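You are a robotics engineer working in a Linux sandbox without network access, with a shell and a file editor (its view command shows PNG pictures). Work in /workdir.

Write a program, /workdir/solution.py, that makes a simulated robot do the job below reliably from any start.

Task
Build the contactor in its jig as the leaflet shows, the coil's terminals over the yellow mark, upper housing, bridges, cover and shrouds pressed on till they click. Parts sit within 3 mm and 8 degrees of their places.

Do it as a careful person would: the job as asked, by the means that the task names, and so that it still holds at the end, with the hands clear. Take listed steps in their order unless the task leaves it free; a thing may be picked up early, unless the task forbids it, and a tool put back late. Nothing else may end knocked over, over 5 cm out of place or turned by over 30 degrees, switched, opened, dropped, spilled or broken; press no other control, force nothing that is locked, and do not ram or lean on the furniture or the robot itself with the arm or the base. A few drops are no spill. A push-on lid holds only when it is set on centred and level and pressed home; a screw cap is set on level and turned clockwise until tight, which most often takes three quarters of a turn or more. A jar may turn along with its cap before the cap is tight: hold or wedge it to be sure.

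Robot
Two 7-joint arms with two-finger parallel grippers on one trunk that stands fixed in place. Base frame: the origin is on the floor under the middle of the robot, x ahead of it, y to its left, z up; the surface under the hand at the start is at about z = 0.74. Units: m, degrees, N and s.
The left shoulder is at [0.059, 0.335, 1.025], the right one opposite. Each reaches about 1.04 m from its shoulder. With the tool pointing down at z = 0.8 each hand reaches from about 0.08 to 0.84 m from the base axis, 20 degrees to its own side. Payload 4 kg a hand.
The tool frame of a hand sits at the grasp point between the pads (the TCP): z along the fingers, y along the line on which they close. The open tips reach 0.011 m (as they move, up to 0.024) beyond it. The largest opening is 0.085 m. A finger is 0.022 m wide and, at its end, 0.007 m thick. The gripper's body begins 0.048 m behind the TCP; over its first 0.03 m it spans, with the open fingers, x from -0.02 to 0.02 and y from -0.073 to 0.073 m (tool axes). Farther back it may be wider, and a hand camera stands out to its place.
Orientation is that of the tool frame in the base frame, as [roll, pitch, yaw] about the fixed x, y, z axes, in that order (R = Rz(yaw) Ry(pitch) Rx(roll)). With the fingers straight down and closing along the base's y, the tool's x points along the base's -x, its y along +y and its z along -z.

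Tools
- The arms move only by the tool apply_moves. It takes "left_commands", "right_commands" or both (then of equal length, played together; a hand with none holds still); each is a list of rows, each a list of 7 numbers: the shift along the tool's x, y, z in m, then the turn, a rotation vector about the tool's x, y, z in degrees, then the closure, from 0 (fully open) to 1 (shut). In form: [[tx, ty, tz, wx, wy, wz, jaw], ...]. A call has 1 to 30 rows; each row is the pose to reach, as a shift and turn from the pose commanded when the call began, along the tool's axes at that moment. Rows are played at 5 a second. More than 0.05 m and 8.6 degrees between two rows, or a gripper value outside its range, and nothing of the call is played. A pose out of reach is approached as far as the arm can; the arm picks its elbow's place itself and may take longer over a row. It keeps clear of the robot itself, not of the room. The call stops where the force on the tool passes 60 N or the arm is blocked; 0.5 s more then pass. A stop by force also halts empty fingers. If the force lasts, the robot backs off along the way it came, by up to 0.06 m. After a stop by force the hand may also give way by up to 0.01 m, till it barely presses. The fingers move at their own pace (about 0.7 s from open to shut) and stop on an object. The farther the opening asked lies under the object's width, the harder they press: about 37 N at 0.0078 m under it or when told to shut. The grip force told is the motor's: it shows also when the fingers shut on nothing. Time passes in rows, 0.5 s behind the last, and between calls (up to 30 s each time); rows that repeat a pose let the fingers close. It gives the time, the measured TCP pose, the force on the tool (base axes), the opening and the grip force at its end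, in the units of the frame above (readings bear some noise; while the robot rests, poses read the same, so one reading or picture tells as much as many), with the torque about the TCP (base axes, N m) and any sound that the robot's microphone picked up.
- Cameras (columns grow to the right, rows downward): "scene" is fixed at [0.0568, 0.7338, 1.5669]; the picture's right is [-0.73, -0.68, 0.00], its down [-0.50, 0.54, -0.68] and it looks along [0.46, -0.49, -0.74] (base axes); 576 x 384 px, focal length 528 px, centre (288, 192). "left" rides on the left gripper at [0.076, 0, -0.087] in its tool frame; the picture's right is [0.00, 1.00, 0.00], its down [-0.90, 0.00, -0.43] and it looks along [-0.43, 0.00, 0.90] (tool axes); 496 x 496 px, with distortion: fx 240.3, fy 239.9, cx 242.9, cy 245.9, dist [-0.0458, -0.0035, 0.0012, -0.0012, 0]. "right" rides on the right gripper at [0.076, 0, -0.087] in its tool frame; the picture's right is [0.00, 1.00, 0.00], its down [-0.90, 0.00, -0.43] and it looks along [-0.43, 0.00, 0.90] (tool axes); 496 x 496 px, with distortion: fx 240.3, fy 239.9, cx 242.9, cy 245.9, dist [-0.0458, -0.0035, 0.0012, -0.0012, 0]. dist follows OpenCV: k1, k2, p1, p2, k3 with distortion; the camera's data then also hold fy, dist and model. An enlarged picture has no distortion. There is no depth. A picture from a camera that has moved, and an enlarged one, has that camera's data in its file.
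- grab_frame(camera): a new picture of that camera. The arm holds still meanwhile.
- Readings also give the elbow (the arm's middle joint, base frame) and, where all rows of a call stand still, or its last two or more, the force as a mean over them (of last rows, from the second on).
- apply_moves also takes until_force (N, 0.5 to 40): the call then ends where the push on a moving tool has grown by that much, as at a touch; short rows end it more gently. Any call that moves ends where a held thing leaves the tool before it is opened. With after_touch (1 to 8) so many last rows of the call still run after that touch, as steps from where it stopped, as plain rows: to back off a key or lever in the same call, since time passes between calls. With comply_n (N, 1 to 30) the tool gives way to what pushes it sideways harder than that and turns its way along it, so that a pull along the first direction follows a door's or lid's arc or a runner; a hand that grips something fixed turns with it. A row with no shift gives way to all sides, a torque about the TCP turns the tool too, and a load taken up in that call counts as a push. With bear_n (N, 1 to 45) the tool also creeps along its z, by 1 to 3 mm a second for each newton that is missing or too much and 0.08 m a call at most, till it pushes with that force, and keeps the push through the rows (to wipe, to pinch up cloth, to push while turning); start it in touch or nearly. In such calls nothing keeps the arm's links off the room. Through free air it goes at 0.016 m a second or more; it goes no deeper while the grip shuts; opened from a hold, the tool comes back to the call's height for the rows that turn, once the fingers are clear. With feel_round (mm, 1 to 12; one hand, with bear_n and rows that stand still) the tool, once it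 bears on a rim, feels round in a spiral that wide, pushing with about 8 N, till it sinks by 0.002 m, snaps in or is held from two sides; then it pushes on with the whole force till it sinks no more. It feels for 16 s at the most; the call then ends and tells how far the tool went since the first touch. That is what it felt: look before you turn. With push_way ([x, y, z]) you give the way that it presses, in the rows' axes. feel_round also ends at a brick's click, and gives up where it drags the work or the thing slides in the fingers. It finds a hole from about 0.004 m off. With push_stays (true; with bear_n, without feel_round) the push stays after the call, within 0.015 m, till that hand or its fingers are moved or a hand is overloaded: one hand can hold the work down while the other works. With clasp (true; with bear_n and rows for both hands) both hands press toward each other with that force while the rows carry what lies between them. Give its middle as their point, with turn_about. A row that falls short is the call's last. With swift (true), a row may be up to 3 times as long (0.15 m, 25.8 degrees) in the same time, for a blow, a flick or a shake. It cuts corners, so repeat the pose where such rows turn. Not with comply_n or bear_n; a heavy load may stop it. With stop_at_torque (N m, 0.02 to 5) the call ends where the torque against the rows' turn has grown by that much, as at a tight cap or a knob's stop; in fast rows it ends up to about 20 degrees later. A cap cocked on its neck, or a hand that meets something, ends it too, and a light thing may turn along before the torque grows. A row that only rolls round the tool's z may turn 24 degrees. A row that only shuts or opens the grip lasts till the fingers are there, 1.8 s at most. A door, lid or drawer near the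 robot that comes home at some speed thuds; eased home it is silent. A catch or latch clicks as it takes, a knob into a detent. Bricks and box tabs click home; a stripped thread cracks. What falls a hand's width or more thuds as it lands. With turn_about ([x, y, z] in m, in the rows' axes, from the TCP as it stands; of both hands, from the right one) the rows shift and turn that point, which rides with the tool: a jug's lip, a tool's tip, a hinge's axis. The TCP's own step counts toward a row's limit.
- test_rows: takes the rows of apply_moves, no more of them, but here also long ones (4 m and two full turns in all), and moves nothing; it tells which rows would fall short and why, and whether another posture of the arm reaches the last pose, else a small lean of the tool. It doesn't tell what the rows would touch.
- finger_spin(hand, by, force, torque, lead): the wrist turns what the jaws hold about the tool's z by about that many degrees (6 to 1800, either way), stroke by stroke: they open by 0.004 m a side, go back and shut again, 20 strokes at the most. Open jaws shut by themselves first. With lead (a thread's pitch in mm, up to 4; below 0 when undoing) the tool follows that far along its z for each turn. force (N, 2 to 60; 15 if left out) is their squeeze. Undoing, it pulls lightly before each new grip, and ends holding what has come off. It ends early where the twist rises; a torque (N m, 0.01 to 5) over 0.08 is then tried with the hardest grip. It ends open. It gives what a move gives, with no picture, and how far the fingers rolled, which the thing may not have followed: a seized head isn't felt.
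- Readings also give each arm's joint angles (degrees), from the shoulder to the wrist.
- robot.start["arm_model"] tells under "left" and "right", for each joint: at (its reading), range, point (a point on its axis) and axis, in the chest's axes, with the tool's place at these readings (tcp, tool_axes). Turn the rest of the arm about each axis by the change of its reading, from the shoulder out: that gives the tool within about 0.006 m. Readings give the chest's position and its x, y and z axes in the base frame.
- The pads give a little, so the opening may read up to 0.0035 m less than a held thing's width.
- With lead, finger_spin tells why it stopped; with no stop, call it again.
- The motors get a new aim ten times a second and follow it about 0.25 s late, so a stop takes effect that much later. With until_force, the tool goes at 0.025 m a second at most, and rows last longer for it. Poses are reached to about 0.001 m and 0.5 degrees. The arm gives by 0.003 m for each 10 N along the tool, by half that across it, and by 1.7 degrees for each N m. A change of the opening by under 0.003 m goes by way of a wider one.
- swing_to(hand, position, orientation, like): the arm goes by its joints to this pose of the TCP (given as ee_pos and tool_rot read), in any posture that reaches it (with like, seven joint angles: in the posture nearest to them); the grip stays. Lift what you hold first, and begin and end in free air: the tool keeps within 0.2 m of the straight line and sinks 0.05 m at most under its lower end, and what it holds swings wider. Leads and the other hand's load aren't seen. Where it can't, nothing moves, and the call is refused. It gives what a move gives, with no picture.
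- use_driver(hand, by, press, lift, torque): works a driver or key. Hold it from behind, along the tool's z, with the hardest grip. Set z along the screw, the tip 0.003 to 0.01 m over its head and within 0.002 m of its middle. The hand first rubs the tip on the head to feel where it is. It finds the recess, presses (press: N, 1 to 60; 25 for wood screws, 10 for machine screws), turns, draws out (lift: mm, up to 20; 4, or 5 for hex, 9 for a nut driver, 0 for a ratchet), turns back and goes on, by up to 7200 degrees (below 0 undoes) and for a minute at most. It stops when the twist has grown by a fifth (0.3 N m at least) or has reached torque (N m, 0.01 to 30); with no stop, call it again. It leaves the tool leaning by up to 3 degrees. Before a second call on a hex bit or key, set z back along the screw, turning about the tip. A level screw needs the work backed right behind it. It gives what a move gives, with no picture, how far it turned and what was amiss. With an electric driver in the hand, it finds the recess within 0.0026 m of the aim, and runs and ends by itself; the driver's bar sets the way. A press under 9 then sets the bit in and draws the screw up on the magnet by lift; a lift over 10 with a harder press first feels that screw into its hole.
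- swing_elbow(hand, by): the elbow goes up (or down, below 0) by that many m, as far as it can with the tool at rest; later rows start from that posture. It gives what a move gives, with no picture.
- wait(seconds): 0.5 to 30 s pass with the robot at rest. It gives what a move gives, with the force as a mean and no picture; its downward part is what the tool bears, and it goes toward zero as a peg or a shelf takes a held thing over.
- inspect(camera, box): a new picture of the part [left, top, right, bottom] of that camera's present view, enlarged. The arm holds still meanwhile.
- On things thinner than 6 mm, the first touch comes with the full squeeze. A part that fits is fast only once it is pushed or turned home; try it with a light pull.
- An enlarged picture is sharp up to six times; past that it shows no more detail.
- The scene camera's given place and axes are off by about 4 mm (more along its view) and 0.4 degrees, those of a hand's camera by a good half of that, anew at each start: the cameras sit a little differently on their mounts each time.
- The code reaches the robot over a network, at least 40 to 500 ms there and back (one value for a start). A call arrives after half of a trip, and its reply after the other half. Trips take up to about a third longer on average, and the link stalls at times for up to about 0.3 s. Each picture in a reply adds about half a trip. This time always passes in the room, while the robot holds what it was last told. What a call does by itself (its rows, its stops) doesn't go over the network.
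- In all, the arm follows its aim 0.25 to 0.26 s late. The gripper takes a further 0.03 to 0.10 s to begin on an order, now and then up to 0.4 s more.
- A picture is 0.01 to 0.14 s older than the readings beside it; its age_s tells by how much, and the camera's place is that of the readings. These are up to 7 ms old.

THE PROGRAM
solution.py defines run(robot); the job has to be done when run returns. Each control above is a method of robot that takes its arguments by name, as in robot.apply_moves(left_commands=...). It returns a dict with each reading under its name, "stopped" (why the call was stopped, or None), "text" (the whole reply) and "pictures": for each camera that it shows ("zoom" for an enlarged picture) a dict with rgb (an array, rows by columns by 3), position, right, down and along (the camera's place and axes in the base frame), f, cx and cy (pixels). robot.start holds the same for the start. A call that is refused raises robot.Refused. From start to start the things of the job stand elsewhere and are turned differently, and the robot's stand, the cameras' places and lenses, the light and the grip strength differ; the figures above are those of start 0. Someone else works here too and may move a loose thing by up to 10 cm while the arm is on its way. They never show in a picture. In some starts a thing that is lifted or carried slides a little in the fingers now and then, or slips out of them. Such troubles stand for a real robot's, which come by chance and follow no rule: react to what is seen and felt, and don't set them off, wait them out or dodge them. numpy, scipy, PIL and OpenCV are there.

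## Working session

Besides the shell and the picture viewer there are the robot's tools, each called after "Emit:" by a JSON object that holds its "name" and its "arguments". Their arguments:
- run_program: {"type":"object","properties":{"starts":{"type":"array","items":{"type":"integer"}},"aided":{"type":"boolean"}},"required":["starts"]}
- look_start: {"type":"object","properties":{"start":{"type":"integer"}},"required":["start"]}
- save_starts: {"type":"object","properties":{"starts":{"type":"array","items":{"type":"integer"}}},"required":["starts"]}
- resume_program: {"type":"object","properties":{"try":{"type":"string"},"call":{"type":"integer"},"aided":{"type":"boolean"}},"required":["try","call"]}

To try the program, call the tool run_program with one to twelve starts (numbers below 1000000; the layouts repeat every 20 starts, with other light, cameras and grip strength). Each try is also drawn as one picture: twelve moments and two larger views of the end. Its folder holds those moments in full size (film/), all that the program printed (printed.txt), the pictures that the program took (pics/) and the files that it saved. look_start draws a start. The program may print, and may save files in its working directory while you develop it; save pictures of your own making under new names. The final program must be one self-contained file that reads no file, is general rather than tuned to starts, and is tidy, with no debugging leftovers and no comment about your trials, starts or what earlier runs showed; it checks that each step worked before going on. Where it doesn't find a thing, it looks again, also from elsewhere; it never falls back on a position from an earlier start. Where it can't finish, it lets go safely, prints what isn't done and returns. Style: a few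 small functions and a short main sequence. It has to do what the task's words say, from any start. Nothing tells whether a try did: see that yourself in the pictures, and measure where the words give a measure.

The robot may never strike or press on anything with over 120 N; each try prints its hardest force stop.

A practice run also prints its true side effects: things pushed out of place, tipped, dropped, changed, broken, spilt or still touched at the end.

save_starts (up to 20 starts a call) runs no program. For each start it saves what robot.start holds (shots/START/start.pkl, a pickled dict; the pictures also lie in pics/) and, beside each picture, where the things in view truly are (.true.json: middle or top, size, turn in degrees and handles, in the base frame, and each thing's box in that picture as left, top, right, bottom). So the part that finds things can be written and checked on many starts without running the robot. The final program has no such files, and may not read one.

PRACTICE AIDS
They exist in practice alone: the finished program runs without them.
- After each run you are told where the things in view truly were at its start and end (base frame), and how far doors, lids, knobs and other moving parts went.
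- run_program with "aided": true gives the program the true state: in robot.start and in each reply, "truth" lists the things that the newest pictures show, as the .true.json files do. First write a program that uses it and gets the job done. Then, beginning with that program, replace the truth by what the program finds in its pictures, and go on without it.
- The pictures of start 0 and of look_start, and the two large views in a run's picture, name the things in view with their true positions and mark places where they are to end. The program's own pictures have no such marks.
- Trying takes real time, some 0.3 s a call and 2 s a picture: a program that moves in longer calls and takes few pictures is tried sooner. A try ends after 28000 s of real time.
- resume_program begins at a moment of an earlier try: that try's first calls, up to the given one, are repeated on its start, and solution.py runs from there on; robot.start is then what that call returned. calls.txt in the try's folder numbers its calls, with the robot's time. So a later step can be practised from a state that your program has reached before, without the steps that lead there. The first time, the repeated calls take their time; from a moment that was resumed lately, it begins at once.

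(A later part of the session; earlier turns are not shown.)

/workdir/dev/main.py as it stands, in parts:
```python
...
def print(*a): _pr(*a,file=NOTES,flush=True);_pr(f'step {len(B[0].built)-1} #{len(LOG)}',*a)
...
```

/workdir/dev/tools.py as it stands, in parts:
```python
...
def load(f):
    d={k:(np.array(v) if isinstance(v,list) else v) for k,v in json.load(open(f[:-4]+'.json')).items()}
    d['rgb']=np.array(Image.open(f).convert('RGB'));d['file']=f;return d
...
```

Emit:
{"name": "run_program", "arguments": {"starts": [3,0,9,17,18,121,124], "aided": true}}

```text
start 3: the program ran to its end; ended at 861 s after 468 calls; force stops 0; side effects: none; picture: runs/023_start3/film.png
truly, at the start (base frame, m): magnet core middle [0.685, -0.063, 0.755], turned 6.0 degrees; blue bobbin middle [0.489, 0.266, 0.764], turned 95.0 degrees; return spring middle [0.471, 0.018, 0.746], turned -81.0 degrees; red armature middle [0.517, 0.098, 0.774], turned -88.0 degrees; fixed contact middle [0.553, -0.189, 0.747], turned -106.0 degrees; fixed contact middle [0.651, -0.54, 0.747], turned -74.0 degrees; fixed contact middle [0.671, -0.222, 0.755], turned -5.0 degrees; fixed contact middle [0.662, -0.431, 0.755], turned -165.0 degrees; fixed contact middle [0.639, -0.365, 0.755], turned -176.0 degrees; fixed contact middle [0.505, -0.539, 0.747], turned -170.0 degrees; upper housing middle [0.628, 0.128, 0.768], turned -67.0 degrees; contact bridge middle [0.531, -0.372, 0.755], turned -14.0 degrees; contact bridge middle [0.374, -0.341, 0.747], turned 11.0 degrees; contact bridge middle [0.684, -0.138, 0.747], turned 12.0 degrees; arc cover middle [0.612, 0.231, 0.759], turned -13.0 degrees; terminal shroud middle [0.439, -0.126, 0.751], turned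 -59.0 degrees
truly, at the end (base frame, m): magnet core middle [0.59, -0.074, 0.77], turned -90.0 degrees; blue bobbin middle [0.589, -0.073, 0.781], turned -90.0 degrees; return spring middle [0.59, -0.074, 0.801], turned -87.0 degrees; red armature middle [0.591, -0.074, 0.815], turned -90.0 degrees; fixed contact middle [0.572, -0.101, 0.834], turned -90.0 degrees; fixed contact middle [0.59, -0.102, 0.834], turned -90.0 degrees; fixed contact middle [0.573, -0.048, 0.834], turned 90.0 degrees; fixed contact middle [0.607, -0.047, 0.834], turned 90.0 degrees; fixed contact middle [0.607, -0.101, 0.834], turned -91.0 degrees; fixed contact middle [0.505, -0.539, 0.747], turned -170.0 degrees; upper housing middle [0.59, -0.074, 0.817], turned -90.0 degrees; contact bridge middle [0.531, -0.372, 0.755], turned -14.0 degrees; contact bridge middle [0.374, -0.341, 0.747], turned 11.0 degrees; contact bridge middle [0.684, -0.138, 0.747], turned 12.0 degrees; arc cover middle [0.613, 0.242, 0.759], turned -19.0 degrees; terminal shroud middle [0.439, -0.126, 0.751], turned -59.0 degrees
step 0 #41 Trying again: the core has slid in the fingers
step 4 #73 Trying again: the housing has slipped out
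step 10 #143 Trying again: the right hand did not get there (None)
step 10 #143 Trying again: the right hand did not get there (None)
step 10 #143 Trying again: the right hand did not get there (None)
step 10 #143 Trying again: the right hand did not get there (None)
step 10 #143 Trying again: the right hand did not get there (None)
step 10 #143 Trying again: the right hand did not get there (None)
step 10 #143 Trying again: the right hand did not get there (None)
step 10 #143 Trying again: the right hand did not get there (None)
step 10 #143 Trying again: the right hand did not get there (None)
step 10 #143 Trying again: the right hand did not get there (None)
step 10 #143 Trying again: the right hand did not get there (None)
step 10 #143 Trying again: the right hand did not get there (None)
step 10 #143 Trying again: the right hand did not get there (None)
step 10 #143 Trying again: the right hand did not get there (None)
step 10 #143 Stopped: the contact could not be fitted
step 10 #143 Stopped: the right hand did not get there (None)
step 10 #143 Not fitted: contact, bridge, bridge, bridge, cover, shroud, shroud

start 0: the program ran to its end; ended at 741 s after 481 calls; force stops 0; side effects: none; picture: runs/023_start0/film.png
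truly, at the start (base frame, m): magnet core middle [0.689, 0.266, 0.763], turned 168.0 degrees; blue bobbin middle [0.406, 0.173, 0.756], turned -59.0 degrees; return spring middle [0.572, 0.586, 0.746], turned -179.0 degrees; red armature middle [0.365, 0.346, 0.766], turned -141.0 degrees; fixed contact middle [0.497, 0.182, 0.747], turned 140.0 degrees; fixed contact middle [0.388, -0.222, 0.747], turned -161.0 degrees; fixed contact middle [0.516, -0.324, 0.747], turned 144.0 degrees; fixed contact middle [0.697, 0.051, 0.747], turned 41.0 degrees; fixed contact middle [0.652, -0.216, 0.755], turned -167.0 degrees; fixed contact middle [0.432, 0.005, 0.755], turned 98.0 degrees; upper housing middle [0.574, 0.275, 0.768], turned 141.0 degrees; contact bridge middle [0.569, -0.228, 0.755], turned -36.0 degrees; contact bridge middle [0.46, 0.108, 0.747], turned 12.0 degrees; contact bridge middle [0.536, -0.007, 0.751], turned 144.0 degrees; arc cover middle [0.622, 0.518, 0.757], turned 9.0 degrees; terminal shroud middle [0.628, -0.02, 0.755], turned -26.0 degrees
truly, at the end (base frame, m): magnet core middle [0.591, 0.126, 0.77], turned 90.0 degrees; blue bobbin middle [0.59, 0.126, 0.781], turned -90.0 degrees; return spring middle [0.591, 0.126, 0.801], turned 132.0 degrees; red armature middle [0.592, 0.125, 0.815], turned -90.0 degrees; fixed contact middle [0.574, 0.097, 0.834], turned -89.0 degrees; fixed contact middle [0.591, 0.099, 0.834], turned -89.0 degrees; fixed contact middle [0.591, 0.153, 0.834], turned 90.0 degrees; fixed contact middle [0.573, 0.151, 0.834], turned 90.0 degrees; fixed contact middle [0.608, 0.152, 0.834], turned 90.0 degrees; fixed contact middle [0.608, 0.099, 0.834], turned -89.0 degrees; upper housing middle [0.59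, 0.125, 0.817], turned 90.0 degrees; contact bridge middle [0.569, -0.228, 0.755], turned -36.0 degrees; contact bridge middle [0.592, 0.125, 0.84], turned -90.0 degrees; contact bridge middle [0.536, -0.007, 0.751], turned 144.0 degrees; arc cover middle [0.622, 0.518, 0.757], turned 9.0 degrees; terminal shroud middle [0.628, -0.02, 0.755], turned -26.0 degrees
step 10 #113 Trying again: the contact is no longer where it was
step 11 #125 Trying again: the left hand did not get there (stopped in row 2 (left hand): the held thing left the tool; the commanded pose is now the measured one)
step 12 #133 Trying again: the right hand did not get there (None)
step 12 #133 Trying again: the right hand did not get there (None)
step 12 #133 Trying again: the right hand did not get there (None)
step 12 #133 Trying again: the right hand did not get there (None)
step 12 #133 Trying again: the right hand did not get there (None)
step 12 #133 Trying again: the right hand did not get there (None)
step 12 #133 Trying again: the right hand did not get there (None)
step 12 #133 Trying again: the right hand did not get there (None)
step 12 #133 Trying again: the right hand did not get there (None)
step 12 #133 Trying again: the right hand did not get there (None)
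step 12 #133 Trying again: the right hand did not get there (None)
step 12 #133 Trying again: the right hand did not get there (None)
step 12 #133 Trying again: the right hand did not get there (None)
step 12 #133 Trying again: the right hand did not get there (None)
step 12 #133 Stopped: the bridge could not be fitted
step 12 #133 Not fitted: bridge, bridge, cover, shroud, shroud

start 9: the program ran to its end; ended at 1357 s after 731 calls; force stops 0; side effects: none; picture: runs/023_start9/film.png
truly, at the start (base frame, m): magnet core middle [0.407, 0.371, 0.763], turned 32.0 degrees; blue bobbin middle [0.616, 0.297, 0.761], turned -106.0 degrees; return spring middle [0.543, 0.141, 0.746], turned 113.0 degrees; red armature middle [0.331, 0.372, 0.774], turned -29.0 degrees; fixed contact middle [0.407, -0.328, 0.755], turned -107.0 degrees; fixed contact middle [0.287, -0.163, 0.747], turned -123.0 degrees; fixed contact middle [0.555, -0.321, 0.755], turned -168.0 degrees; fixed contact middle [0.445, -0.221, 0.755], turned -151.0 degrees; fixed contact middle [0.419, -0.463, 0.747], turned 94.0 degrees; fixed contact middle [0.499, -0.108, 0.753], turned 33.0 degrees; upper housing middle [0.306, 0.223, 0.767], turned -108.0 degrees; contact bridge middle [0.495, 0.139, 0.747], turned -79.0 degrees; contact bridge middle [0.61, -0.35, 0.748], turned 97.0 degrees; contact bridge middle [0.644, -0.27, 0.747], turned -72.0 degrees; arc cover middle [0.583, 0.46, 0.751], turned 94.0 degrees; terminal shroud middle [0.28, -0.278, 0.751], turned 79.0 degrees
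truly, at the end (base frame, m): magnet core middle [0.49, 0.024, 0.77], turned -90.0 degrees; blue bobbin middle [0.489, 0.024, 0.781], turned -90.0 degrees; return spring middle [0.49, 0.024, 0.801], turned 112.0 degrees; red armature middle [0.49, 0.025, 0.815], turned -89.0 degrees; fixed contact middle [0.49, -0.002, 0.834], turned -90.0 degrees; fixed contact middle [0.507, -0.002, 0.834], turned -89.0 degrees; fixed contact middle [0.506, 0.052, 0.834], turned 90.0 degrees; fixed contact middle [0.473, 0.052, 0.834], turned 90.0 degrees; fixed contact middle [0.49, 0.052, 0.834], turned 92.0 degrees; fixed contact middle [0.474, -0.002, 0.834], turned -90.0 degrees; upper housing middle [0.49, 0.025, 0.817], turned -89.0 degrees; contact bridge middle [0.49, 0.025, 0.84], turned -90.0 degrees; contact bridge middle [0.507, 0.025, 0.84], turned 90.0 degrees; contact bridge middle [0.473, 0.025, 0.84], turned -90.0 degrees; arc cover middle [0.49, 0.025, 0.843], turned -90.0 degrees; terminal shroud middle [0.49, 0.061, 0.838], turned 90.0 degrees
step 1 #54 Trying again: the bobbin does not go in
step 7 #101 Trying again: the right hand did not get there (stopped in row 10 (right hand): the held thing left the tool; the commanded pose is now the measured one)
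step 17 #195 The contactor is built.

start 17: the program ran to its end; ended at 912 s after 628 calls; force stops 0; side effects: none; picture: runs/023_start17/film.png
truly, at the start (base frame, m): magnet core middle [0.504, 0.319, 0.763], turned 136.0 degrees; blue bobbin middle [0.528, 0.034, 0.756], turned 48.0 degrees; return spring middle [0.474, -0.057, 0.746], turned 175.0 degrees; red armature middle [0.694, 0.343, 0.774], turned 180.0 degrees; fixed contact middle [0.745, -0.101, 0.747], turned 73.0 degrees; fixed contact middle [0.542, -0.249, 0.755], turned 35.0 degrees; fixed contact middle [0.63, -0.424, 0.753], turned -47.0 degrees; fixed contact middle [0.498, -0.137, 0.747], turned -26.0 degrees; fixed contact middle [0.439, -0.183, 0.747], turned 68.0 degrees; fixed contact middle [0.503, -0.449, 0.747], turned 17.0 degrees; upper housing middle [0.448, 0.191, 0.766], turned 8.0 degrees; contact bridge middle [0.46, -0.001, 0.747], turned -59.0 degrees; contact bridge middle [0.519, -0.085, 0.747], turned 107.0 degrees; contact bridge middle [0.439, -0.242, 0.747], turned 123.0 degrees; arc cover middle [0.56, 0.192, 0.759], turned 66.0 degrees; terminal shroud middle [0.746, 0.019, 0.751], turned -11.0 degrees
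truly, at the end (base frame, m): magnet core middle [0.641, -0.025, 0.77], turned 90.0 degrees; blue bobbin middle [0.639, -0.025, 0.781], turned -90.0 degrees; return spring middle [0.641, -0.026, 0.801], turned -174.0 degrees; red armature middle [0.641, -0.026, 0.815], turned 90.0 degrees; fixed contact middle [0.624, -0.053, 0.834], turned -90.0 degrees; fixed contact middle [0.658, -0.052, 0.834], turned -90.0 degrees; fixed contact middle [0.64, -0.053, 0.834], turned -90.0 degrees; fixed contact middle [0.623, 0.001, 0.834], turned 90.0 degrees; fixed contact middle [0.658, 0.002, 0.834], turned 90.0 degrees; fixed contact middle [0.641, 0.001, 0.834], turned 90.0 degrees; upper housing middle [0.64, -0.025, 0.817], turned 90.0 degrees; contact bridge middle [0.624, -0.026, 0.84], turned -90.0 degrees; contact bridge middle [0.641, -0.026, 0.84], turned 90.0 degrees; contact bridge middle [0.658, -0.026, 0.84], turned 90.0 degrees; arc cover middle [0.64, -0.025, 0.843], turned 90.0 degrees; terminal shroud middle [0.64, -0.061, 0.838], turned -90.0 degrees
step 15 #151 Trying again: the shroud has slid in the fingers
step 17 #165 The contactor is built.

start 18: the program ran to its end; ended at 972 s after 684 calls; force stops 0; side effects: none; picture: runs/023_start18/film.png
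truly, at the start (base frame, m): magnet core middle [0.502, 0.213, 0.763], turned 38.0 degrees; blue bobbin middle [0.723, 0.363, 0.761], turned 20.0 degrees; return spring middle [0.542, 0.312, 0.754], turned 124.0 degrees; red armature middle [0.433, 0.308, 0.774], turned -164.0 degrees; fixed contact middle [0.448, 0.069, 0.747], turned 66.0 degrees; fixed contact middle [0.532, -0.24, 0.755], turned -88.0 degrees; fixed contact middle [0.544, -0.384, 0.747], turned 22.0 degrees; fixed contact middle [0.386, -0.269, 0.747], turned 51.0 degrees; fixed contact middle [0.493, 0.004, 0.747], turned 73.0 degrees; fixed contact middle [0.666, -0.321, 0.755], turned 116.0 degrees; upper housing middle [0.542, 0.472, 0.766], turned -17.0 degrees; contact bridge middle [0.684, -0.172, 0.755], turned 100.0 degrees; contact bridge middle [0.605, -0.122, 0.754], turned 57.0 degrees; contact bridge middle [0.502, -0.325, 0.755], turned -24.0 degrees; arc cover middle [0.702, 0.464, 0.755], turned -155.0 degrees; terminal shroud middle [0.683, -0.23, 0.755], turned -59.0 degrees
truly, at the end (base frame, m): magnet core middle [0.59, 0.025, 0.77], turned -90.0 degrees; blue bobbin middle [0.588, 0.025, 0.781], turned -90.0 degrees; return spring middle [0.59, 0.024, 0.801], turned -3.0 degrees; red armature middle [0.59, 0.025, 0.815], turned -92.0 degrees; fixed contact middle [0.573, 0.052, 0.834], turned 91.0 degrees; fixed contact middle [0.608, -0.002, 0.834], turned -90.0 degrees; fixed contact middle [0.591, 0.052, 0.834], turned 90.0 degrees; fixed contact middle [0.591, -0.002, 0.834], turned -90.0 degrees; fixed contact middle [0.573, -0.002, 0.834], turned -90.0 degrees; fixed contact middle [0.607, 0.052, 0.834], turned 90.0 degrees; upper housing middle [0.59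, 0.025, 0.817], turned -90.0 degrees; contact bridge middle [0.573, 0.025, 0.84], turned 89.0 degrees; contact bridge middle [0.59, 0.025, 0.84], turned 88.0 degrees; contact bridge middle [0.607, 0.024, 0.84], turned -90.0 degrees; arc cover middle [0.59, 0.025, 0.843], turned 90.0 degrees; terminal shroud middle [0.59, 0.06, 0.838], turned 90.0 degrees
step 7 #97 Trying again: the contact does not go in
step 17 #172 The contactor is built.

start 121: the program ran to its end; ended at 938 s after 646 calls; force stops 0; side effects: none; picture: runs/023_start121/film.png
truly, at the start (base frame, m): magnet core middle [0.332, -0.007, 0.755], turned -111.0 degrees; blue bobbin middle [0.489, 0.099, 0.761], turned -61.0 degrees; return spring middle [0.353, 0.19, 0.754], turned 161.0 degrees; red armature middle [0.301, 0.326, 0.77], turned -159.0 degrees; fixed contact middle [0.388, -0.117, 0.747], turned -165.0 degrees; fixed contact middle [0.532, -0.383, 0.755], turned 177.0 degrees; fixed contact middle [0.373, -0.034, 0.747], turned 92.0 degrees; fixed contact middle [0.369, 0.055, 0.747], turned 171.0 degrees; fixed contact middle [0.303, -0.113, 0.747], turned 12.0 degrees; fixed contact middle [0.546, -0.135, 0.746], turned -125.0 degrees; upper housing middle [0.542, 0.192, 0.768], turned -92.0 degrees; contact bridge middle [0.312, -0.415, 0.751], turned 54.0 degrees; contact bridge middle [0.278, -0.31, 0.747], turned -7.0 degrees; contact bridge middle [0.287, -0.364, 0.747], turned 61.0 degrees; arc cover middle [0.75, 0.255, 0.751], turned 152.0 degrees; terminal shroud middle [0.338, -0.166, 0.755], turned 83.0 degrees
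truly, at the end (base frame, m): magnet core middle [0.491, -0.025, 0.77], turned -90.0 degrees; blue bobbin middle [0.489, -0.025, 0.781], turned -90.0 degrees; return spring middle [0.491, -0.026, 0.801], turned -168.0 degrees; red armature middle [0.49, -0.025, 0.815], turned 89.0 degrees; fixed contact middle [0.474, 0.002, 0.834], turned 90.0 degrees; fixed contact middle [0.49, 0.002, 0.834], turned 89.0 degrees; fixed contact middle [0.474, -0.052, 0.834], turned -90.0 degrees; fixed contact middle [0.507, -0.051, 0.834], turned -90.0 degrees; fixed contact middle [0.49, -0.052, 0.834], turned -91.0 degrees; fixed contact middle [0.508, 0.002, 0.834], turned 90.0 degrees; upper housing middle [0.49, -0.025, 0.817], turned -90.0 degrees; arc cover middle [0.49, -0.025, 0.843], turned 90.0 degrees; terminal shroud middle [0.49, 0.011, 0.838], turned 90.0 degrees; terminal shroud middle [0.49, -0.06, 0.838], turned -90.0 degrees; contact kit board middle [0.46, -0.285, 0.744], turned -90.0 degrees; magnet kit board middle [0.456, 0.239, 0.744], turned -89.0 degrees
step 17 #166 The contactor is built.

start 124: the program ran to its end; ended at 873 s after 574 calls; force stops 0; side effects: none; picture: runs/023_start124/film.png
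truly, at the start (base frame, m): magnet core middle [0.503, 0.342, 0.763], turned 179.0 degrees; blue bobbin middle [0.479, 0.293, 0.764], turned -119.0 degrees; return spring middle [0.626, 0.389, 0.754], turned 75.0 degrees; red armature middle [0.413, 0.099, 0.766], turned 152.0 degrees; fixed contact middle [0.698, 0.128, 0.747], turned 11.0 degrees; fixed contact middle [0.443, -0.253, 0.755], turned 89.0 degrees; fixed contact middle [0.576, -0.045, 0.747], turned 124.0 degrees; fixed contact middle [0.74, -0.12, 0.747], turned 95.0 degrees; fixed contact middle [0.619, -0.259, 0.755], turned 93.0 degrees; fixed contact middle [0.573, -0.352, 0.747], turned 24.0 degrees; upper housing middle [0.673, 0.254, 0.768], turned -96.0 degrees; contact bridge middle [0.477, 0.123, 0.747], turned 86.0 degrees; contact bridge middle [0.495, -0.224, 0.755], turned -36.0 degrees; contact bridge middle [0.551, -0.238, 0.755], turned 107.0 degrees; arc cover middle [0.692, 0.439, 0.759], turned -36.0 degrees; terminal shroud middle [0.384, -0.303, 0.751], turned 115.0 degrees
truly, at the end (base frame, m): magnet core middle [0.59, 0.075, 0.77], turned 90.0 degrees; blue bobbin middle [0.588, 0.075, 0.781], turned -90.0 degrees; return spring middle [0.59, 0.075, 0.801], turned 73.0 degrees; red armature middle [0.59, 0.075, 0.815], turned -91.0 degrees; fixed contact middle [0.574, 0.102, 0.834], turned 90.0 degrees; fixed contact middle [0.591, 0.049, 0.834], turned -90.0 degrees; fixed contact middle [0.573, 0.048, 0.834], turned -90.0 degrees; fixed contact middle [0.607, 0.048, 0.834], turned -90.0 degrees; fixed contact middle [0.607, 0.102, 0.834], turned 90.0 degrees; fixed contact middle [0.59, 0.103, 0.834], turned 90.0 degrees; upper housing middle [0.59, 0.076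, 0.817], turned 90.0 degrees; contact bridge middle [0.59, 0.075, 0.84], turned 89.0 degrees; contact bridge middle [0.573, 0.075, 0.84], turned -91.0 degrees; contact bridge middle [0.607, 0.075, 0.84], turned 90.0 degrees; arc cover middle [0.59, 0.076, 0.843], turned -90.0 degrees; terminal shroud middle [0.59, 0.111, 0.838], turned 90.0 degrees
step 17 #162 The contactor is built.
```

```bash
cd /workdir; tail -qn1 runs/023*/notes.txt; for s in 0 3; do grep -m1 -B4 -A3 "did not get there (None)" runs/023_start$s/notes.txt | cut -c1-200; grep "FELL SHORT" runs/023_start$s/notes.txt | tail -2 | cut -c1-160; done; python - <<'E'
import json,numpy as np
np.set_printoptions(precision=2,suppress=True)
for s in 0,3:
    L=json.load(open(f'/workdir/runs/023_start{s}/log.json'))['log']
    for l in L[-2:]: print(l['side'],np.array(l['tool'])[:3].T.ravel())
E
```

```text
#133 real 1242.72 cpu 134.92 MB 734
#166 real 1578.39 cpu 139.61 MB 730
#162 real 1469.50 cpu 136.25 MB 627
#165 real 1526.28 cpu 133.09 MB 627
#172 real 1643.98 cpu 134.01 MB 624
#143 real 1386.52 cpu 161.27 MB 655
#195 real 2150.43 cpu 190.08 MB 731
#133 == 12 bridge 688.60
#133 host armature 0.28 [-0.   0.8 -0.   0.   0.   0.8]
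#133 swung [157.5  45.2  77.    0.1   0.2 -55. ] -120.50
#133 FELL SHORT [156.2  45.3  77.    0.1   0.2 -55. ] [ -21.    84.2 -120.4  105.5 -104.9 -117.3  175.3] (533.34 50.95 108.81) [504.6 -65.9 835.5] clock: 699.5 left_ee_pos: [0.3276, 0.5393, 1.0507] le
Trying again: the right hand did not get there (None)
#133 swung [153.8  47.2  77.1   0.1   0.2 -54.5] -120.30
#133 FELL SHORT [152.3  47.4  76.9   0.1   0.2 -54.5] [ -20.5   84.1 -120.2  105.4 -104.9 -117.2  175.4] (533.34 50.95 108.81) [504.6 -65.9 835.5] clock: 702.1 left_ee_pos: [0.3276, 0.5393, 1.0507] le
Trying again: the right hand did not get there (None)
#133 FELL SHORT [116.8  67.9  76.3   1.8   1.2 -48.8] [ -16.    84.  -119.9  107.  -103.6 -116.8  175.8] (533.34 50.95 108.81) [504.6 -65.9 835.5] clock: 730.8 
#133 FELL SHORT [114.   69.5  75.2   2.    1.7 -48.3] [ -15.1   84.3 -120.2  107.3 -103.1 -117.6  175.4] (533.34 50.95 108.81) [504.6 -65.9 835.5] clock: 733.5 
#140 picked 14.00 13.60 [ 0.3 -0.2 -0.1] [ 0.6  0.5 -0.1 -0.1 -0.   0.3]
#142 in hand 14.00 0.00 0.59 0.59
#142 down (0 0) [-0.1 -0.1  0.4  0.1 -0.  -0.3] [0.1 0.5 1.5]
#143 FELL SHORT [-104.7    5.4  -26.8    2.   -11.2   58.5] [  34.2   39.1    4.    75.4 -176.1  -56.4 -174.6] (542.36 62.42 -47.18) [ 503.7 -107.2  928.6] clock: 829.4 left_ee_pos: [0.3281, 0.5395, 1
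Trying again: the right hand did not get there (None)
#143 FELL SHORT [-349.6  387.6   65.2   -9.8  -11.8  157.5] [  34.2   39.     4.1   75.5 -176.1  -56.4 -174.9] (567.67 56.67 -95.90) [ 563.8 -560.4  848.4] clock: 831.6 left_ee_pos: [0.3281, 0.5395, 1
Trying again: the right hand did not get there (None)
#143 FELL SHORT [-349.6  387.6   65.2   -9.8  -11.8  157.5] [  34.2   39.     4.1   75.5 -176.1  -56.4 -174.9] (567.67 56.67 -95.90) [ 563.8 -560.4  848.4] clock: 833.8 left_ee_pos: [0.3281, 0.5395, 1
#143 FELL SHORT [-349.6  387.7   64.5   -9.8  -11.7  157.6] [  34.2   39.     4.1   75.5 -176.1  -56.4 -174.9] (567.67 56.67 -95.90) [ 563.8 -560.4  848.4] cloc
#143 FELL SHORT [-463.3  251.3 -155.2    0.5  -10.9   66.3] [  31.7   35.6    3.1   77.8 -176.3  -57.7 -174.7] (476.25 74.36 7.21) [ 330. -540. 1050.] clock: 86
left [  0.94   0.35  -0.     0.35  -0.94  -0.    -0.    -0.    -1.   554.5
 180.3  930.7 ]
left [  0.94   0.34  -0.     0.34  -0.94  -0.01  -0.     0.    -1.   544.3
  44.6  933.9 ]
right [  -0.79   -0.01   -0.61   -0.01    1.      0.      0.61    0.     -0.79
  578.6  -110.1   875.1 ]
right [  0.77   0.63   0.15   0.61  -0.78   0.12   0.19  -0.    -0.98 585.7
 -37.4  914.9 ]
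```

```bash
cd /workdir; ls; wc -l src/*.py; cat mk.sh; cat src/d_hand.py
```

```text
all.txt
callof.py
dev
lst.py
mk.sh
notes.txt
pics
runs
runs_bad
shots
solution.py
src
src_v1
src_v2
src_v3
start0
  126 src/a_geom.py
  180 src/b_shapes.py
  288 src/c_vision.py
  213 src/d_hand.py
  176 src/e_bench.py
  133 src/f_plan.py
  315 src/g_job.py
 1431 total
#!/bin/bash
# mk.sh [final]
cd /workdir
if [ "$1" = final ]; then cat src/[a-g]_*.py | grep -v '^ *note(\|^ *LOG\[' > solution.py; else cat src/[a-g]_*.py dev/main.py > solution.py; fi
python -c "import solution"
# ------------------------------------------------------------------ hands

MOUNT = frame(76, 0, -86.5, yaw=90, roll=-25.49)
FULL = 85.0
NOTHING = np.zeros((0, 3))


def tip_reach(opening):
    """How far the fingertips reach beyond the TCP."""
    return np.sqrt(57.15 ** 2 - (opening / 2 - 5.2) ** 2) - 32.8


def finger_boxes(opening):
    """The fingertips, and with room to spare the rest of the fingers, in the tool's axes."""
    y, z = opening / 2, tip_reach(opening)
    return np.reshape(both((-11, 11, y, y + 7, z - 7, z)) + both((-11, 11, y, y + 14, z - 38, z - 8))
                      + both((-21, 21, 0, min(y + 36, 76), -45, z - 38)), (-1, 3, 2))


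def finger_points(opening):
    return np.vstack([lattice(box, step) for box, step in zip(finger_boxes(opening), [(2.4, 3.5, 7)] * 2 + [(5.5, 7, 6)] * 2)])


def hand_points(opening):
    """Points that outline a hand, in the tool's axes."""
    body = [(-24, 24, -77, 77, -90, -43), (-66, 50, -48, 48, -210, -76), (50, 107, -22, 22, -125, -75),
            (30, 88, -50, 50, -170, -118)]
    return np.vstack([finger_points(opening), *(lattice(box, 14) for box in finger_boxes(opening)[4:]),
                      *(lattice(box, 24) for box in body)])


def clearance(points, things, enough=20):
    """The least distance of each set of points from the table and the things, as far as it is under enough."""
    flat = points.reshape(-1, 3)
    room = np.minimum(flat[:, 2] - TABLE, enough)
    for thing in things:
        corners = carry(thing.pose, thing.shape.corners)
        near = np.flatnonzero(flat[:, 2] < corners[:, 2].max() + enough)
        near = near[((flat[near] > corners.min(0) - enough) & (flat[near] < corners.max(0) + enough)).all(1)]
        room[near] = np.minimum(room[near], -thing.hull_depth_of(flat[near]))
    return room.reshape(points.shape[:-1]).min(-1)


def state_of(pose):
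    """A tool pose as position, heading and lean."""
    lean = turning(-UP, pose[:3, 2])
    return np.r_[pose[:3, 3], bearing((twist([0, 0, 0, *-lean]) @ pose)[:3, 0]), lean]


class Hand:
    """One arm with its gripper and camera."""

    def __init__(self, robot, side):
        self.robot, self.side = robot, side
        self.sign = 1 if side == "left" else -1
        self.shoulder = np.array([60, 335 * self.sign, 1025])
        self.mount, self.lens = MOUNT, robot.start["pictures"][side]
        pixels = self.lens["rgb"].reshape(-1, 3)
        self.white = np.median(pixels[pixels[:, 1] >= np.percentile(pixels[:, 1], 60)], axis=0)
        self.opening = FULL
        self.load, self.heard = NOTHING, ""
        self.read(robot.start)

    def read(self, reply):
        roll, pitch, yaw = reply[self.side + "_tool_rot"]
        self.pose = frame(*np.multiply(reply[self.side + "_ee_pos"], 1000), yaw, pitch, roll)
        self.width = reply[self.side + "_gripper_width"] * 1000
        self.force = np.array(reply[self.side + "_ft_force"])
        self.joints = reply[self.side + "_joint angles"]
        self.turn = -self.sign * self.joints[6]
        self.heard += reply.get("heard") or ""
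        return reply

    def wrist(self, pose):
        return pose[:3, 3] - 309.5 * pose[:3, 2] - self.shoulder

    def posture(self, pose):
        """Stretch of the arm, bend of the wrist and turn of the last joint at a pose, with the elbow up."""
        wrist = self.wrist(pose)
        stretch = norm(wrist)
        drop = np.degrees(np.arccos(np.clip((stretch ** 2 + 314.3 ** 2 - 420.8 ** 2) / (628.6 * stretch), -1, 1)))
        forearm = twist([0, 0, 0, *unit(np.cross(UP, wrist)) * drop])[:3, :3] @ unit(wrist)
        return stretch, angle(forearm, pose[:3, 2]), bearing(forearm @ pose[:3, :3])

    def strain(self, pose):
        """A cost for poses near the arm's limits; infinite beyond them."""
        stretch, bend, turn = self.posture(pose)
        if not (255 < stretch < 726 and 18 < bend < 110 and abs(turn) < 160):
            return np.inf
        return max(0, stretch - 700) / 4 + max(0, abs(turn) - 110) / 3 + max(0, 35 - bend) / 2

    def play(self, poses, step=45, **options):
        """Go through the poses in rows of at most a step, with the present opening."""
        while True:
            path = [pose for a, b in zip([self.pose, *poses], poses) for pose in stepped(a, b, step)]
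            rows = [[*(between(self.pose, pose) / [1000, 1000, 1000, 1, 1, 1]).tolist(), 1 - self.opening / FULL]
                    for pose in path[:30]]
            reply = self.read(self.robot.apply_moves(**{self.side + "_commands": rows}, **options))
            poses = path[30:]
            if reply["stopped"] or not poses:
                return reply

    def slide(self, goal, step=30, **options):
        """Go straight to a pose near by."""
        return self.play([goal], step, **options)

    def settle(self, goal, within=0.4):
        """Correct the pose in damped steps, since the joints stick and overshoot."""
        for _ in range(8):
            way = between(self.pose, goal)
            if norm((goal - self.pose)[:2, 3]) < within and norm(way[:3]) < 1.5 and norm(way[3:]) < 0.6:
                break
            self.slide(self.pose @ twist(way * (0.9 if norm(way[:3]) > 2.5 else 0.45)))

    def set_opening(self, opening):
        self.opening = float(np.clip(opening, 0, FULL))
        return self.play([self.pose])

    def ends(self, goal):
        """The states (position, heading, lean) now and at a goal, turning the way that the last joint allows."""
        def overrun(ends):
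            turns = [self.posture(self.pose_of(state))[2] for state in np.linspace(*ends, 40)]
            return abs(np.unwrap([self.turn, *turns], period=360)[-1] - turns[-1])

        ends = np.array([state_of(self.pose), state_of(goal)])
        ends[1, 3] = ends[0, 3] + wrap(ends[1, 3] - ends[0, 3])
        return min((ends + np.outer([0, turn], np.eye(7)[3]) for turn in (0, 360, -360)), key=lambda ends: round(overrun(ends)))

    def within_reach(self, pose):
        """The pose, drawn in or out till the arm reaches it."""
        wrist = self.wrist(pose)
        level = np.sqrt(max(np.clip(norm(wrist), 255, 728) ** 2 - wrist[2] ** 2, 1))
        return shifted(pose, np.r_[unit(wrist[:2]) * level - wrist[:2], 0])

    def pose_of(self, state):
        return self.within_reach(put(tool(state[3], state[4:]), state[:3]))

    def route(self, goal, things):
        """Poses that lead to the goal over the things in the way; with a load, as low as is safe."""
        def divided(a, b):
            count = max(norm((b - a)[:3]) / pace, (abs(b - a)[3] + norm((b - a)[4:])) / 7, 0.1)
            return np.linspace(a, b, int(np.ceil(count)) + 1)

        points = np.vstack([hand_points(max(self.opening, self.width)), self.load])
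        pace = 25 if len(self.load) else 35
        ends = self.ends(goal)
        states = divided(*ends)
        if len(self.load):
            states[:, 2] = ends[:, 2].min()
        for state in states[1:-1]:
            need = min(17, *norm((ends - state) * [1, 1, 0, 2, 2, 2, 2], axis=1))
            while clearance(carry(self.pose_of(state), points), things) < need:
                state[2] += 8
                if state[2] > 1150:
                    raise Trouble("no free way for the %s hand" % self.side)
        states[[0, -1], 2] = ends[:, 2]
        states[:, 2] = maximum_filter1d(states[:, 2], 3)
        corners = [ends[0], *states, ends[1]]
        return [self.pose_of(state) for a, b in zip(corners, corners[1:]) if norm(b - a) > 0.5
                for state in divided(a, b)[1:]]

    def travel(self, goal, things, within=8):
        """Go to a pose; where there is room, raise an elbow that has strayed."""
        stopped = self.play(self.route(goal, things) + [goal])["stopped"]
        roomy = not len(self.load) and clearance(carry(self.pose, hand_points(FULL)), things, 40) > 35
        if not stopped and roomy and abs(wrap(self.joints[2])) > 35:
            self.read(self.robot.swing_elbow(hand=self.side, by=0.3))
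            note("swung", between(self.pose, goal), self.joints[2])
        if not stopped and norm(between(self.pose, goal)) > 8:
            stopped = self.play(self.route(goal, things) + [goal])["stopped"]
        if stopped or norm(between(self.pose, goal)) > within:
            raise Trouble("the %s hand did not get there (%s)" % (self.side, stopped))

    def park(self, things):
        rest = put(tool(self.sign * 30), (330, self.sign * 540, 1050))
        if norm(between(self.pose, rest)) > 20:
            self.travel(rest, things, 100)

    def picture(self, box):
        """An enlarged picture of a box of the camera's view."""
        box = [int(np.clip(edge, 0, 496)) for edge in box]
        reply = self.robot.inspect(camera=self.side, box=box)
        self.heard += reply.get("heard") or ""
        return View(self, reply["pictures"]["zoom"])

    def picture_of(self, point, radius):
        """An enlarged picture of a ball around a point."""
        x, y, z = carry(inv(self.pose @ self.mount), [point])[0]
        spread = 1 + self.lens["dist"][0] * (x * x + y * y) / z ** 2
        u, v = self.lens["cx"] + self.lens["f"] * spread * x / z, self.lens["cy"] + self.lens["f"] * spread * y / z
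        half = max(42, self.lens["f"] * radius * norm([x, y, z]) / z ** 2)
        return self.picture([u - half, v - half, u + half, v + half])

    def view_from(self, pose, point, radius, things):
        """Go to a pose, or as near as the arm gets, and picture a ball around a point."""
        self.travel(pose, things, 100)
        return self.picture_of(point, radius)

    def vantage(self, point, spots, things, leans=(0, 12, 24), headings=range(0, 360, 20)):
        """The handiest tool poses, all turned alike, that have the point at the given spots of the tool frame."""
        outward = unit(np.cross(point - self.shoulder, UP))
        options = []
        for heading, lean in product(headings, {*leans, *np.negative(leans)}):
            turned = tool(heading, outward * lean)
            poses = [put(turned, point - turned[:3, :3] @ spot) for spot in spots]
            swing = abs(self.posture(poses[0])[2] - self.turn)
            options.append((max(map(self.strain, poses)) + abs(lean) + swing / 15, poses))
        for cost, poses in sorted(options, key=lambda option: option[0]):
            if cost < np.inf and all(clearance(carry(pose, hand_points(FULL)), things) > 15 for pose in poses):
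                return poses
        return []
```

```bash
cd /workdir; cat src/a_geom.py src/e_bench.py
```

```text
"""Build the contactor CK-25 in its jig, in the leaflet's order.

Every part is a model made of boxes, whose edges and colours are matched to the hand cameras' pictures.
Lengths are in mm and angles in degrees; a pose is a 4x4 matrix, in the base frame unless it says otherwise.
"""
from collections import namedtuple
from functools import cache, cached_property, lru_cache
from itertools import product

import cv2
import numpy as np
from numpy.linalg import inv, norm
from scipy.linalg import block_diag
from scipy.ndimage import maximum_filter1d
from scipy.spatial import ConvexHull
from scipy.spatial.transform import Rotation

TABLE = 740.0
UP = np.array([0.0, 0.0, 1.0])


class Trouble(Exception):
    """A step that could not be done."""


# ------------------------------------------------------------------ geometry

def frame(x=0, y=0, z=0, yaw=0, pitch=0, roll=0):
    pose = np.eye(4)
    pose[:3, :3] = Rotation.from_euler("xyz", [roll, pitch, yaw], degrees=True).as_matrix()
    pose[:3, 3] = x, y, z
    return pose


def twist(v):
    """The pose with the shift v[:3] and the rotation vector v[3:]."""
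    pose = np.eye(4)
    pose[:3, :3] = cv2.Rodrigues(np.radians(np.array(v[3:], float)))[0]
    pose[:3, 3] = v[:3]
    return pose


def between(a, b):
    """Shift and rotation vector that lead from pose a to pose b, in a's axes."""
    step = inv(a) @ b
    return np.r_[step[:3, 3], Rotation.from_matrix(step[:3, :3]).as_rotvec(degrees=True)]


def stepped(a, b, step):
    """Poses that lead straight from a to b, in shifts of at most a step and small turns."""
    way = between(a, b)
    count = int(max(norm(way[:3]) / step, norm(way[3:]) / 8)) + 1
    return [a @ twist(way * k / count) for k in range(1, count + 1)]


def carry(pose, points):
    return np.asarray(points, float) @ np.swapaxes(pose[..., :3, :3], -1, -2) + pose[..., None, :3, 3]


def put(pose, position):
    return np.vstack([np.c_[pose[:3, :3], position], pose[3]])


def shifted(pose, shift):
    return put(pose, pose[:3, 3] + shift)


def unit(v):
    return v / (norm(v, axis=-1, keepdims=True) + 1e-12)


def angle(a, b):
    return np.degrees(np.arccos(np.clip(unit(a) @ unit(b), -1, 1)))


def turning(a, b):
    """Rotation vector of the least turn that takes direction a to direction b."""
    return unit(np.cross(a, b)) * angle(a, b)


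def raised(up):
    """The least turn that makes a direction point up."""
    return twist([0, 0, 0, *turning(up + 1e-6, UP)])


def wrap(degrees):
    return (degrees + 180) % 360 - 180


def bearing(v):
    return np.degrees(np.arctan2(v[1], v[0]))


def tool(heading, lean=(0, 0, 0)):
    """A tool that points down with its camera toward the heading, then leant by a rotation vector."""
    return twist([0, 0, 0, *lean]) @ frame(yaw=heading, roll=180)


def lattice(box, step):
    """Points that fill a box (x0, x1, y0, y1, z0, z1), its corners included."""
    box = np.reshape(box, (3, 2))
    axes = [np.linspace(*span, int(count) + 1) for span, count in zip(box, np.ceil(np.ptp(box, axis=1) / step))]
    return np.stack(np.meshgrid(*axes, indexing="ij"), -1).reshape(-1, 3)


def sphere(step):
    """Directions spread evenly, about step degrees apart, from straight up to straight down."""
    z = np.linspace(1, -1, int(41253 / step ** 2))
    around = 2.39996 * np.arange(len(z))
    return np.c_[np.sqrt(1 - z * z) * np.cos(around), np.sqrt(1 - z * z) * np.sin(around), z]


def depth_in(points, boxes):
    """How deep each point lies in the boxes; below zero, how far it is outside."""
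    x, y, z = (np.ptp(spans, axis=1)[:, None] / 2 - abs(along - spans.mean(1)[:, None])
               for spans, along in zip(boxes.swapaxes(0, 1), np.transpose(points)))
    return np.minimum(np.minimum(x, y), z).max(0)


def hidden(points, eye, boxes):
    """Whether a box lies between each point and the eye."""
    ray = unit(eye - points)[:, None, :, None] + 1e-9
    t = (boxes + [0.05, -0.05] - points[:, None, :, None]) / ray
    return (np.maximum(t.min(3).max(2), 0) < t.max(3).min(2)).any(1)


# ------------------------------------------------------------------ the bench

# The loose parts: how many there are, how far they may lie tilted, and the least score of a close look.
Kind = namedtuple("Kind", "count tilt score")
KIT = {"core": Kind(1, 18, 0.32), "bobbin": Kind(1, 18, 0.32), "spring": Kind(1, 30, 0.44),
       "armature": Kind(1, 18, 0.32), "housing": Kind(1, 18, 0.35), "contact": Kind(6, 180, 0.34),
       "bridge": Kind(3, 60, 0.38), "cover": Kind(1, 18, 0.4), "shroud": Kind(2, 18, 0.37)}

WHOLE_TABLE = lattice((260, 900, -620, 620, TABLE, TABLE), 40)
# Views of the jig: the hand's turn and lean, and where the jig is in the tool's axes.
CALIBRATION = [(-90, 0, (10, 85, 120)), (-90, 0, (10, -85, 120)), (-30, 0, (40, 0, 290)), (0, 18, (-10, 0, 110)),
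               (0, 0, (110, 0, 110)), (90, 0, (10, 85, 120)), (90, 0, (10, -85, 120)), (90, 22, (70, 20, 130))]


class Bench:
    """What stands on the table, as far as the hands have seen it."""

    def __init__(self, robot):
        self.robot, self.hands, self.move = robot, [Hand(robot, "left"), Hand(robot, "right")], None
        self.leaflet, self.mats, self.built, self.loose = None, [], [], []
        self.last_look, self.misses, self.tried = [], [], []

    def things(self, but=None):
        return [thing for thing in [self.leaflet, *self.mats, *self.built, *self.loose] if thing and thing is not but]

    def use(self, hand):
        """Get the other hand out of this one's way."""
        for other in self.hands:
            if other is not hand:
                other.park(self.things())
        return hand

    def tile(self, hand, x, y):
        """A picture of a patch of the table from above the leaflet's height."""
        point = np.array([x, y, TABLE])
        poses = hand.vantage(point, [(52, 0, 315)], self.things(), headings=range(-60, 61, 20))
        return [hand.view_from(pose, point, 160, self.things()) for pose in poses]

    def survey(self):
        """Pictures of the whole table, and one wide picture of the far side from each hand."""
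        tiles, wide = [], []
        for hand in self.hands:
            self.use(hand)
            for row, y in enumerate((525, 315, 105)):
                for x in (360, 560, 760)[::(-1) ** row]:
                    tiles += self.tile(hand, x, y * hand.sign)
            wide.append(hand.picture([0, 0, 496, 496]))
        return tiles, wide

    def find_furniture(self, tiles, wide):
        def facing(roll, step):
            return np.array([frame(yaw=yaw, roll=roll) for yaw in np.arange(-116, -63, step)])

        places = lattice((550, 950, -400, 400, TABLE, TABLE), 25)
        pose = scan_large(wide, "leaflet", facing(60.5, 2), places, 5)[0].pose
        self.leaflet = judged(wide, "leaflet", pose, (12, 9, 6, 4, 3), stiffness=confined(pose[2, :3]))
        mats = scan_large(tiles, "mat", facing(0, 2), lattice((375, 750, -500, 500, TABLE, TABLE), 25), 4)
        for mat in mats[0], next(mat for mat in mats if norm(mat.middle - mats[0].middle) > 300):
            self.mats.append(judged(tiles, "mat", mat.pose, (6, 4, 3, 2), stiffness=confined(UP)))
        places = lattice((400, 720, -280, 280, TABLE, TABLE), 40)
        self.built = scan(tiles, "base", places, 0, False, 3)[:1]

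    def calibrate(self, hand, tiles):
        """Look at the jig from several sides and heights, to learn how the hand's camera sits on its mount."""
        jig = self.built[0]
        views = [tile for tile in tiles if tile.hand is hand and tile.off_middle([jig.middle]) < 0.9]
        ahead = bearing(jig.middle - hand.shoulder)
        for turn, lean, spot in CALIBRATION:
            headings = ahead + turn * hand.sign + np.array([-15, 0, 15])
            for pose in hand.vantage(jig.middle, [spot], self.things(), (lean, lean + 8, lean + 16), headings):
                views.append(hand.view_from(pose, jig.middle, 90, self.things()))
        self.built[0] = calibrate(hand, views, jig)

    def refit_mats(self, tiles):
        for mat in self.mats:
            mat.pose = refine(tiles, mat.shape, mat.pose, (4, 3, 2, 1.5), stiffness=confined(UP))[0]

    def on_table(self, places):
        """Those of the places on the table that nothing known stands on."""
        return places[np.all([thing.depth_of(places + 10 * UP) < (-12 if thing.name == "leaflet" else 10)
                              for thing in self.things() if thing.name != "mat"], axis=0)]

    def on_work(self):
        """Places on the jig and on what is built in it."""
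        points = carry(self.built[0].pose, lattice((-72, 72, -48, 48, -2, 110), (24, 24, 4)))
        solid = np.any([thing.hull_depth_of(points) > -1 for thing in self.built], axis=0)
        return points[solid & ~np.roll(solid, -1)]

    def stands_free(self, part):
        """Whether a part seems to lie clear of the known things."""
        return all(thing.depth_of(part.column).max() < -3 for thing in [self.leaflet, *self.built, *self.loose])

    def is_possible(self, part):
        """Whether a part is neither a fitted one of its kind, nor sunk in the work, nor where grasps found nothing."""
        sunk = np.max([thing.hull_depth_of(carry(part.pose, part.shape.edges)) for thing in self.built], axis=0) > 2
        fitted = any(thing.name == part.name and thing.depth_of([part.middle]) > 0 for thing in self.built)
        misses = sum(miss.name == part.name and norm(miss.middle - part.middle) < 6 for miss in self.misses)
        return sunk.mean() < 0.25 and not fitted and misses < 3

    def doubtful(self, part):
        """Whether the letters of a mat's label, or a fitted part of the same kind, could pass for this part."""
        spots = [carry(inv(mat.pose), [part.middle])[0] for mat in self.mats]
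        return (part.name in ("core", "shroud") and any(abs(x) < 62 and abs(y + 130) < 10 for x, y, _ in spots)
                or any(thing.name == part.name and thing.depth_of(part.column).max() > -5 for thing in self.built))

    def candidates(self, tiles, names, places, tipped=False):
        """Parts of these names that seem to lie at the places, the likeliest first; if tipped, on any face."""
        screens = [(self.leaflet.shape.hull, self.leaflet.pose)]
        found = [Thing(name, part.pose, part.score, tipped) for name in names
                 for part in scan(tiles, name, places, KIT[name].tilt, tipped, 10 + 4 * KIT[name].count, screens)]
        return sorted((part for part in found if part.score > 0.4), key=lambda part: self.doubtful(part) / 6 - part.score)

    def take_stock(self, tiles):
        """Find the loose parts, the plainest to see first."""
        for names in ("armature", "bobbin", "cover", "housing"), ("bridge", "contact", "spring", "shroud"), ("core",):
            for part in self.candidates(tiles, names, self.on_table(WHOLE_TABLE)):
                if sum(other.name == part.name for other in self.loose) < KIT[part.name].count and self.stands_free(part):
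                    self.loose.append(part)

    def look_at(self, hand, point, radius):
        """Two close pictures of a ball around a point, from different sides."""
        for farther in np.array([1, 1.5, 2.2]) * max(1, radius / 60):
            poses = hand.vantage(point, [(15, 65, 85 * farther), (70, -60, 90 * farther)], self.things())
            if poses:
                return [hand.view_from(pose, point, radius, self.things()) for pose in poses]
        raise Trouble("the %s hand finds no place to look from" % hand.side)

    def nearest_hand(self, point):
        return self.use(min(self.hands, key=lambda hand: norm(point - hand.shoulder)))

    def measure(self, part):
        """Correct a part's pose by a close look; gives whether it is there."""
        views = self.look_at(self.nearest_hand(part.middle), part.middle, part.shape.radius + 18)
        seen = pin_down(views, part, KIT[part.name].tilt, self.mats)
        note("close", part, seen)
        there = seen.score > KIT[part.name].score and self.is_possible(seen)
        if there:
            part.pose, part.score = seen.pose, seen.score
            self.loose = [part] + [other for other in self.loose if other is not part and part.depth_of(other.column).max() < 0]
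        return there

    def haunts(self, point):
        """Tiles, places and a test for a missing part: around a point if one is given, on the table, on the work."""
        if point is not None:
            places = lattice((-120, 120, -120, 120, TABLE, TABLE), 40) + point * [1, 1, 0]
            yield self.tile(self.nearest_hand(point), *point[:2]), self.on_table(places), self.stands_free
        tiles = self.survey()[0]
        yield tiles, self.on_table(WHOLE_TABLE), self.stands_free
        yield tiles, self.on_work(), self.is_possible

    def search(self, name, point):
        """Find a missing part, however it lies."""
        for tiles, places, plausible in self.haunts(point):
            tried = []
            note("search", name, point, len(tiles), len(places))
            for part in self.candidates(tiles, [name], places, True):
                if len(tried) < 4 and plausible(part) and all(norm(part.middle - spot) > 12 for spot in tried):
                    tried.append(part.middle)
                    if self.measure(part):
                        return part
        raise Trouble("no %s is to be seen" % name)

    def locate(self, name):
        """A loose part of this name, measured closely: one that was lost, else the nearest to the jig."""
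        def turn_of(part):
            return part.failures * 1000 + norm(part.middle - self.built[0].middle) if part.score > 0 else 0

        part = min((part for part in self.loose if part.name == name), key=turn_of, default=None)
        if part is None:
            return self.search(name, None)
        if part.score > 0 and self.measure(part):
            return part
        self.loose.remove(part)
        return self.search(name, part.middle)
```

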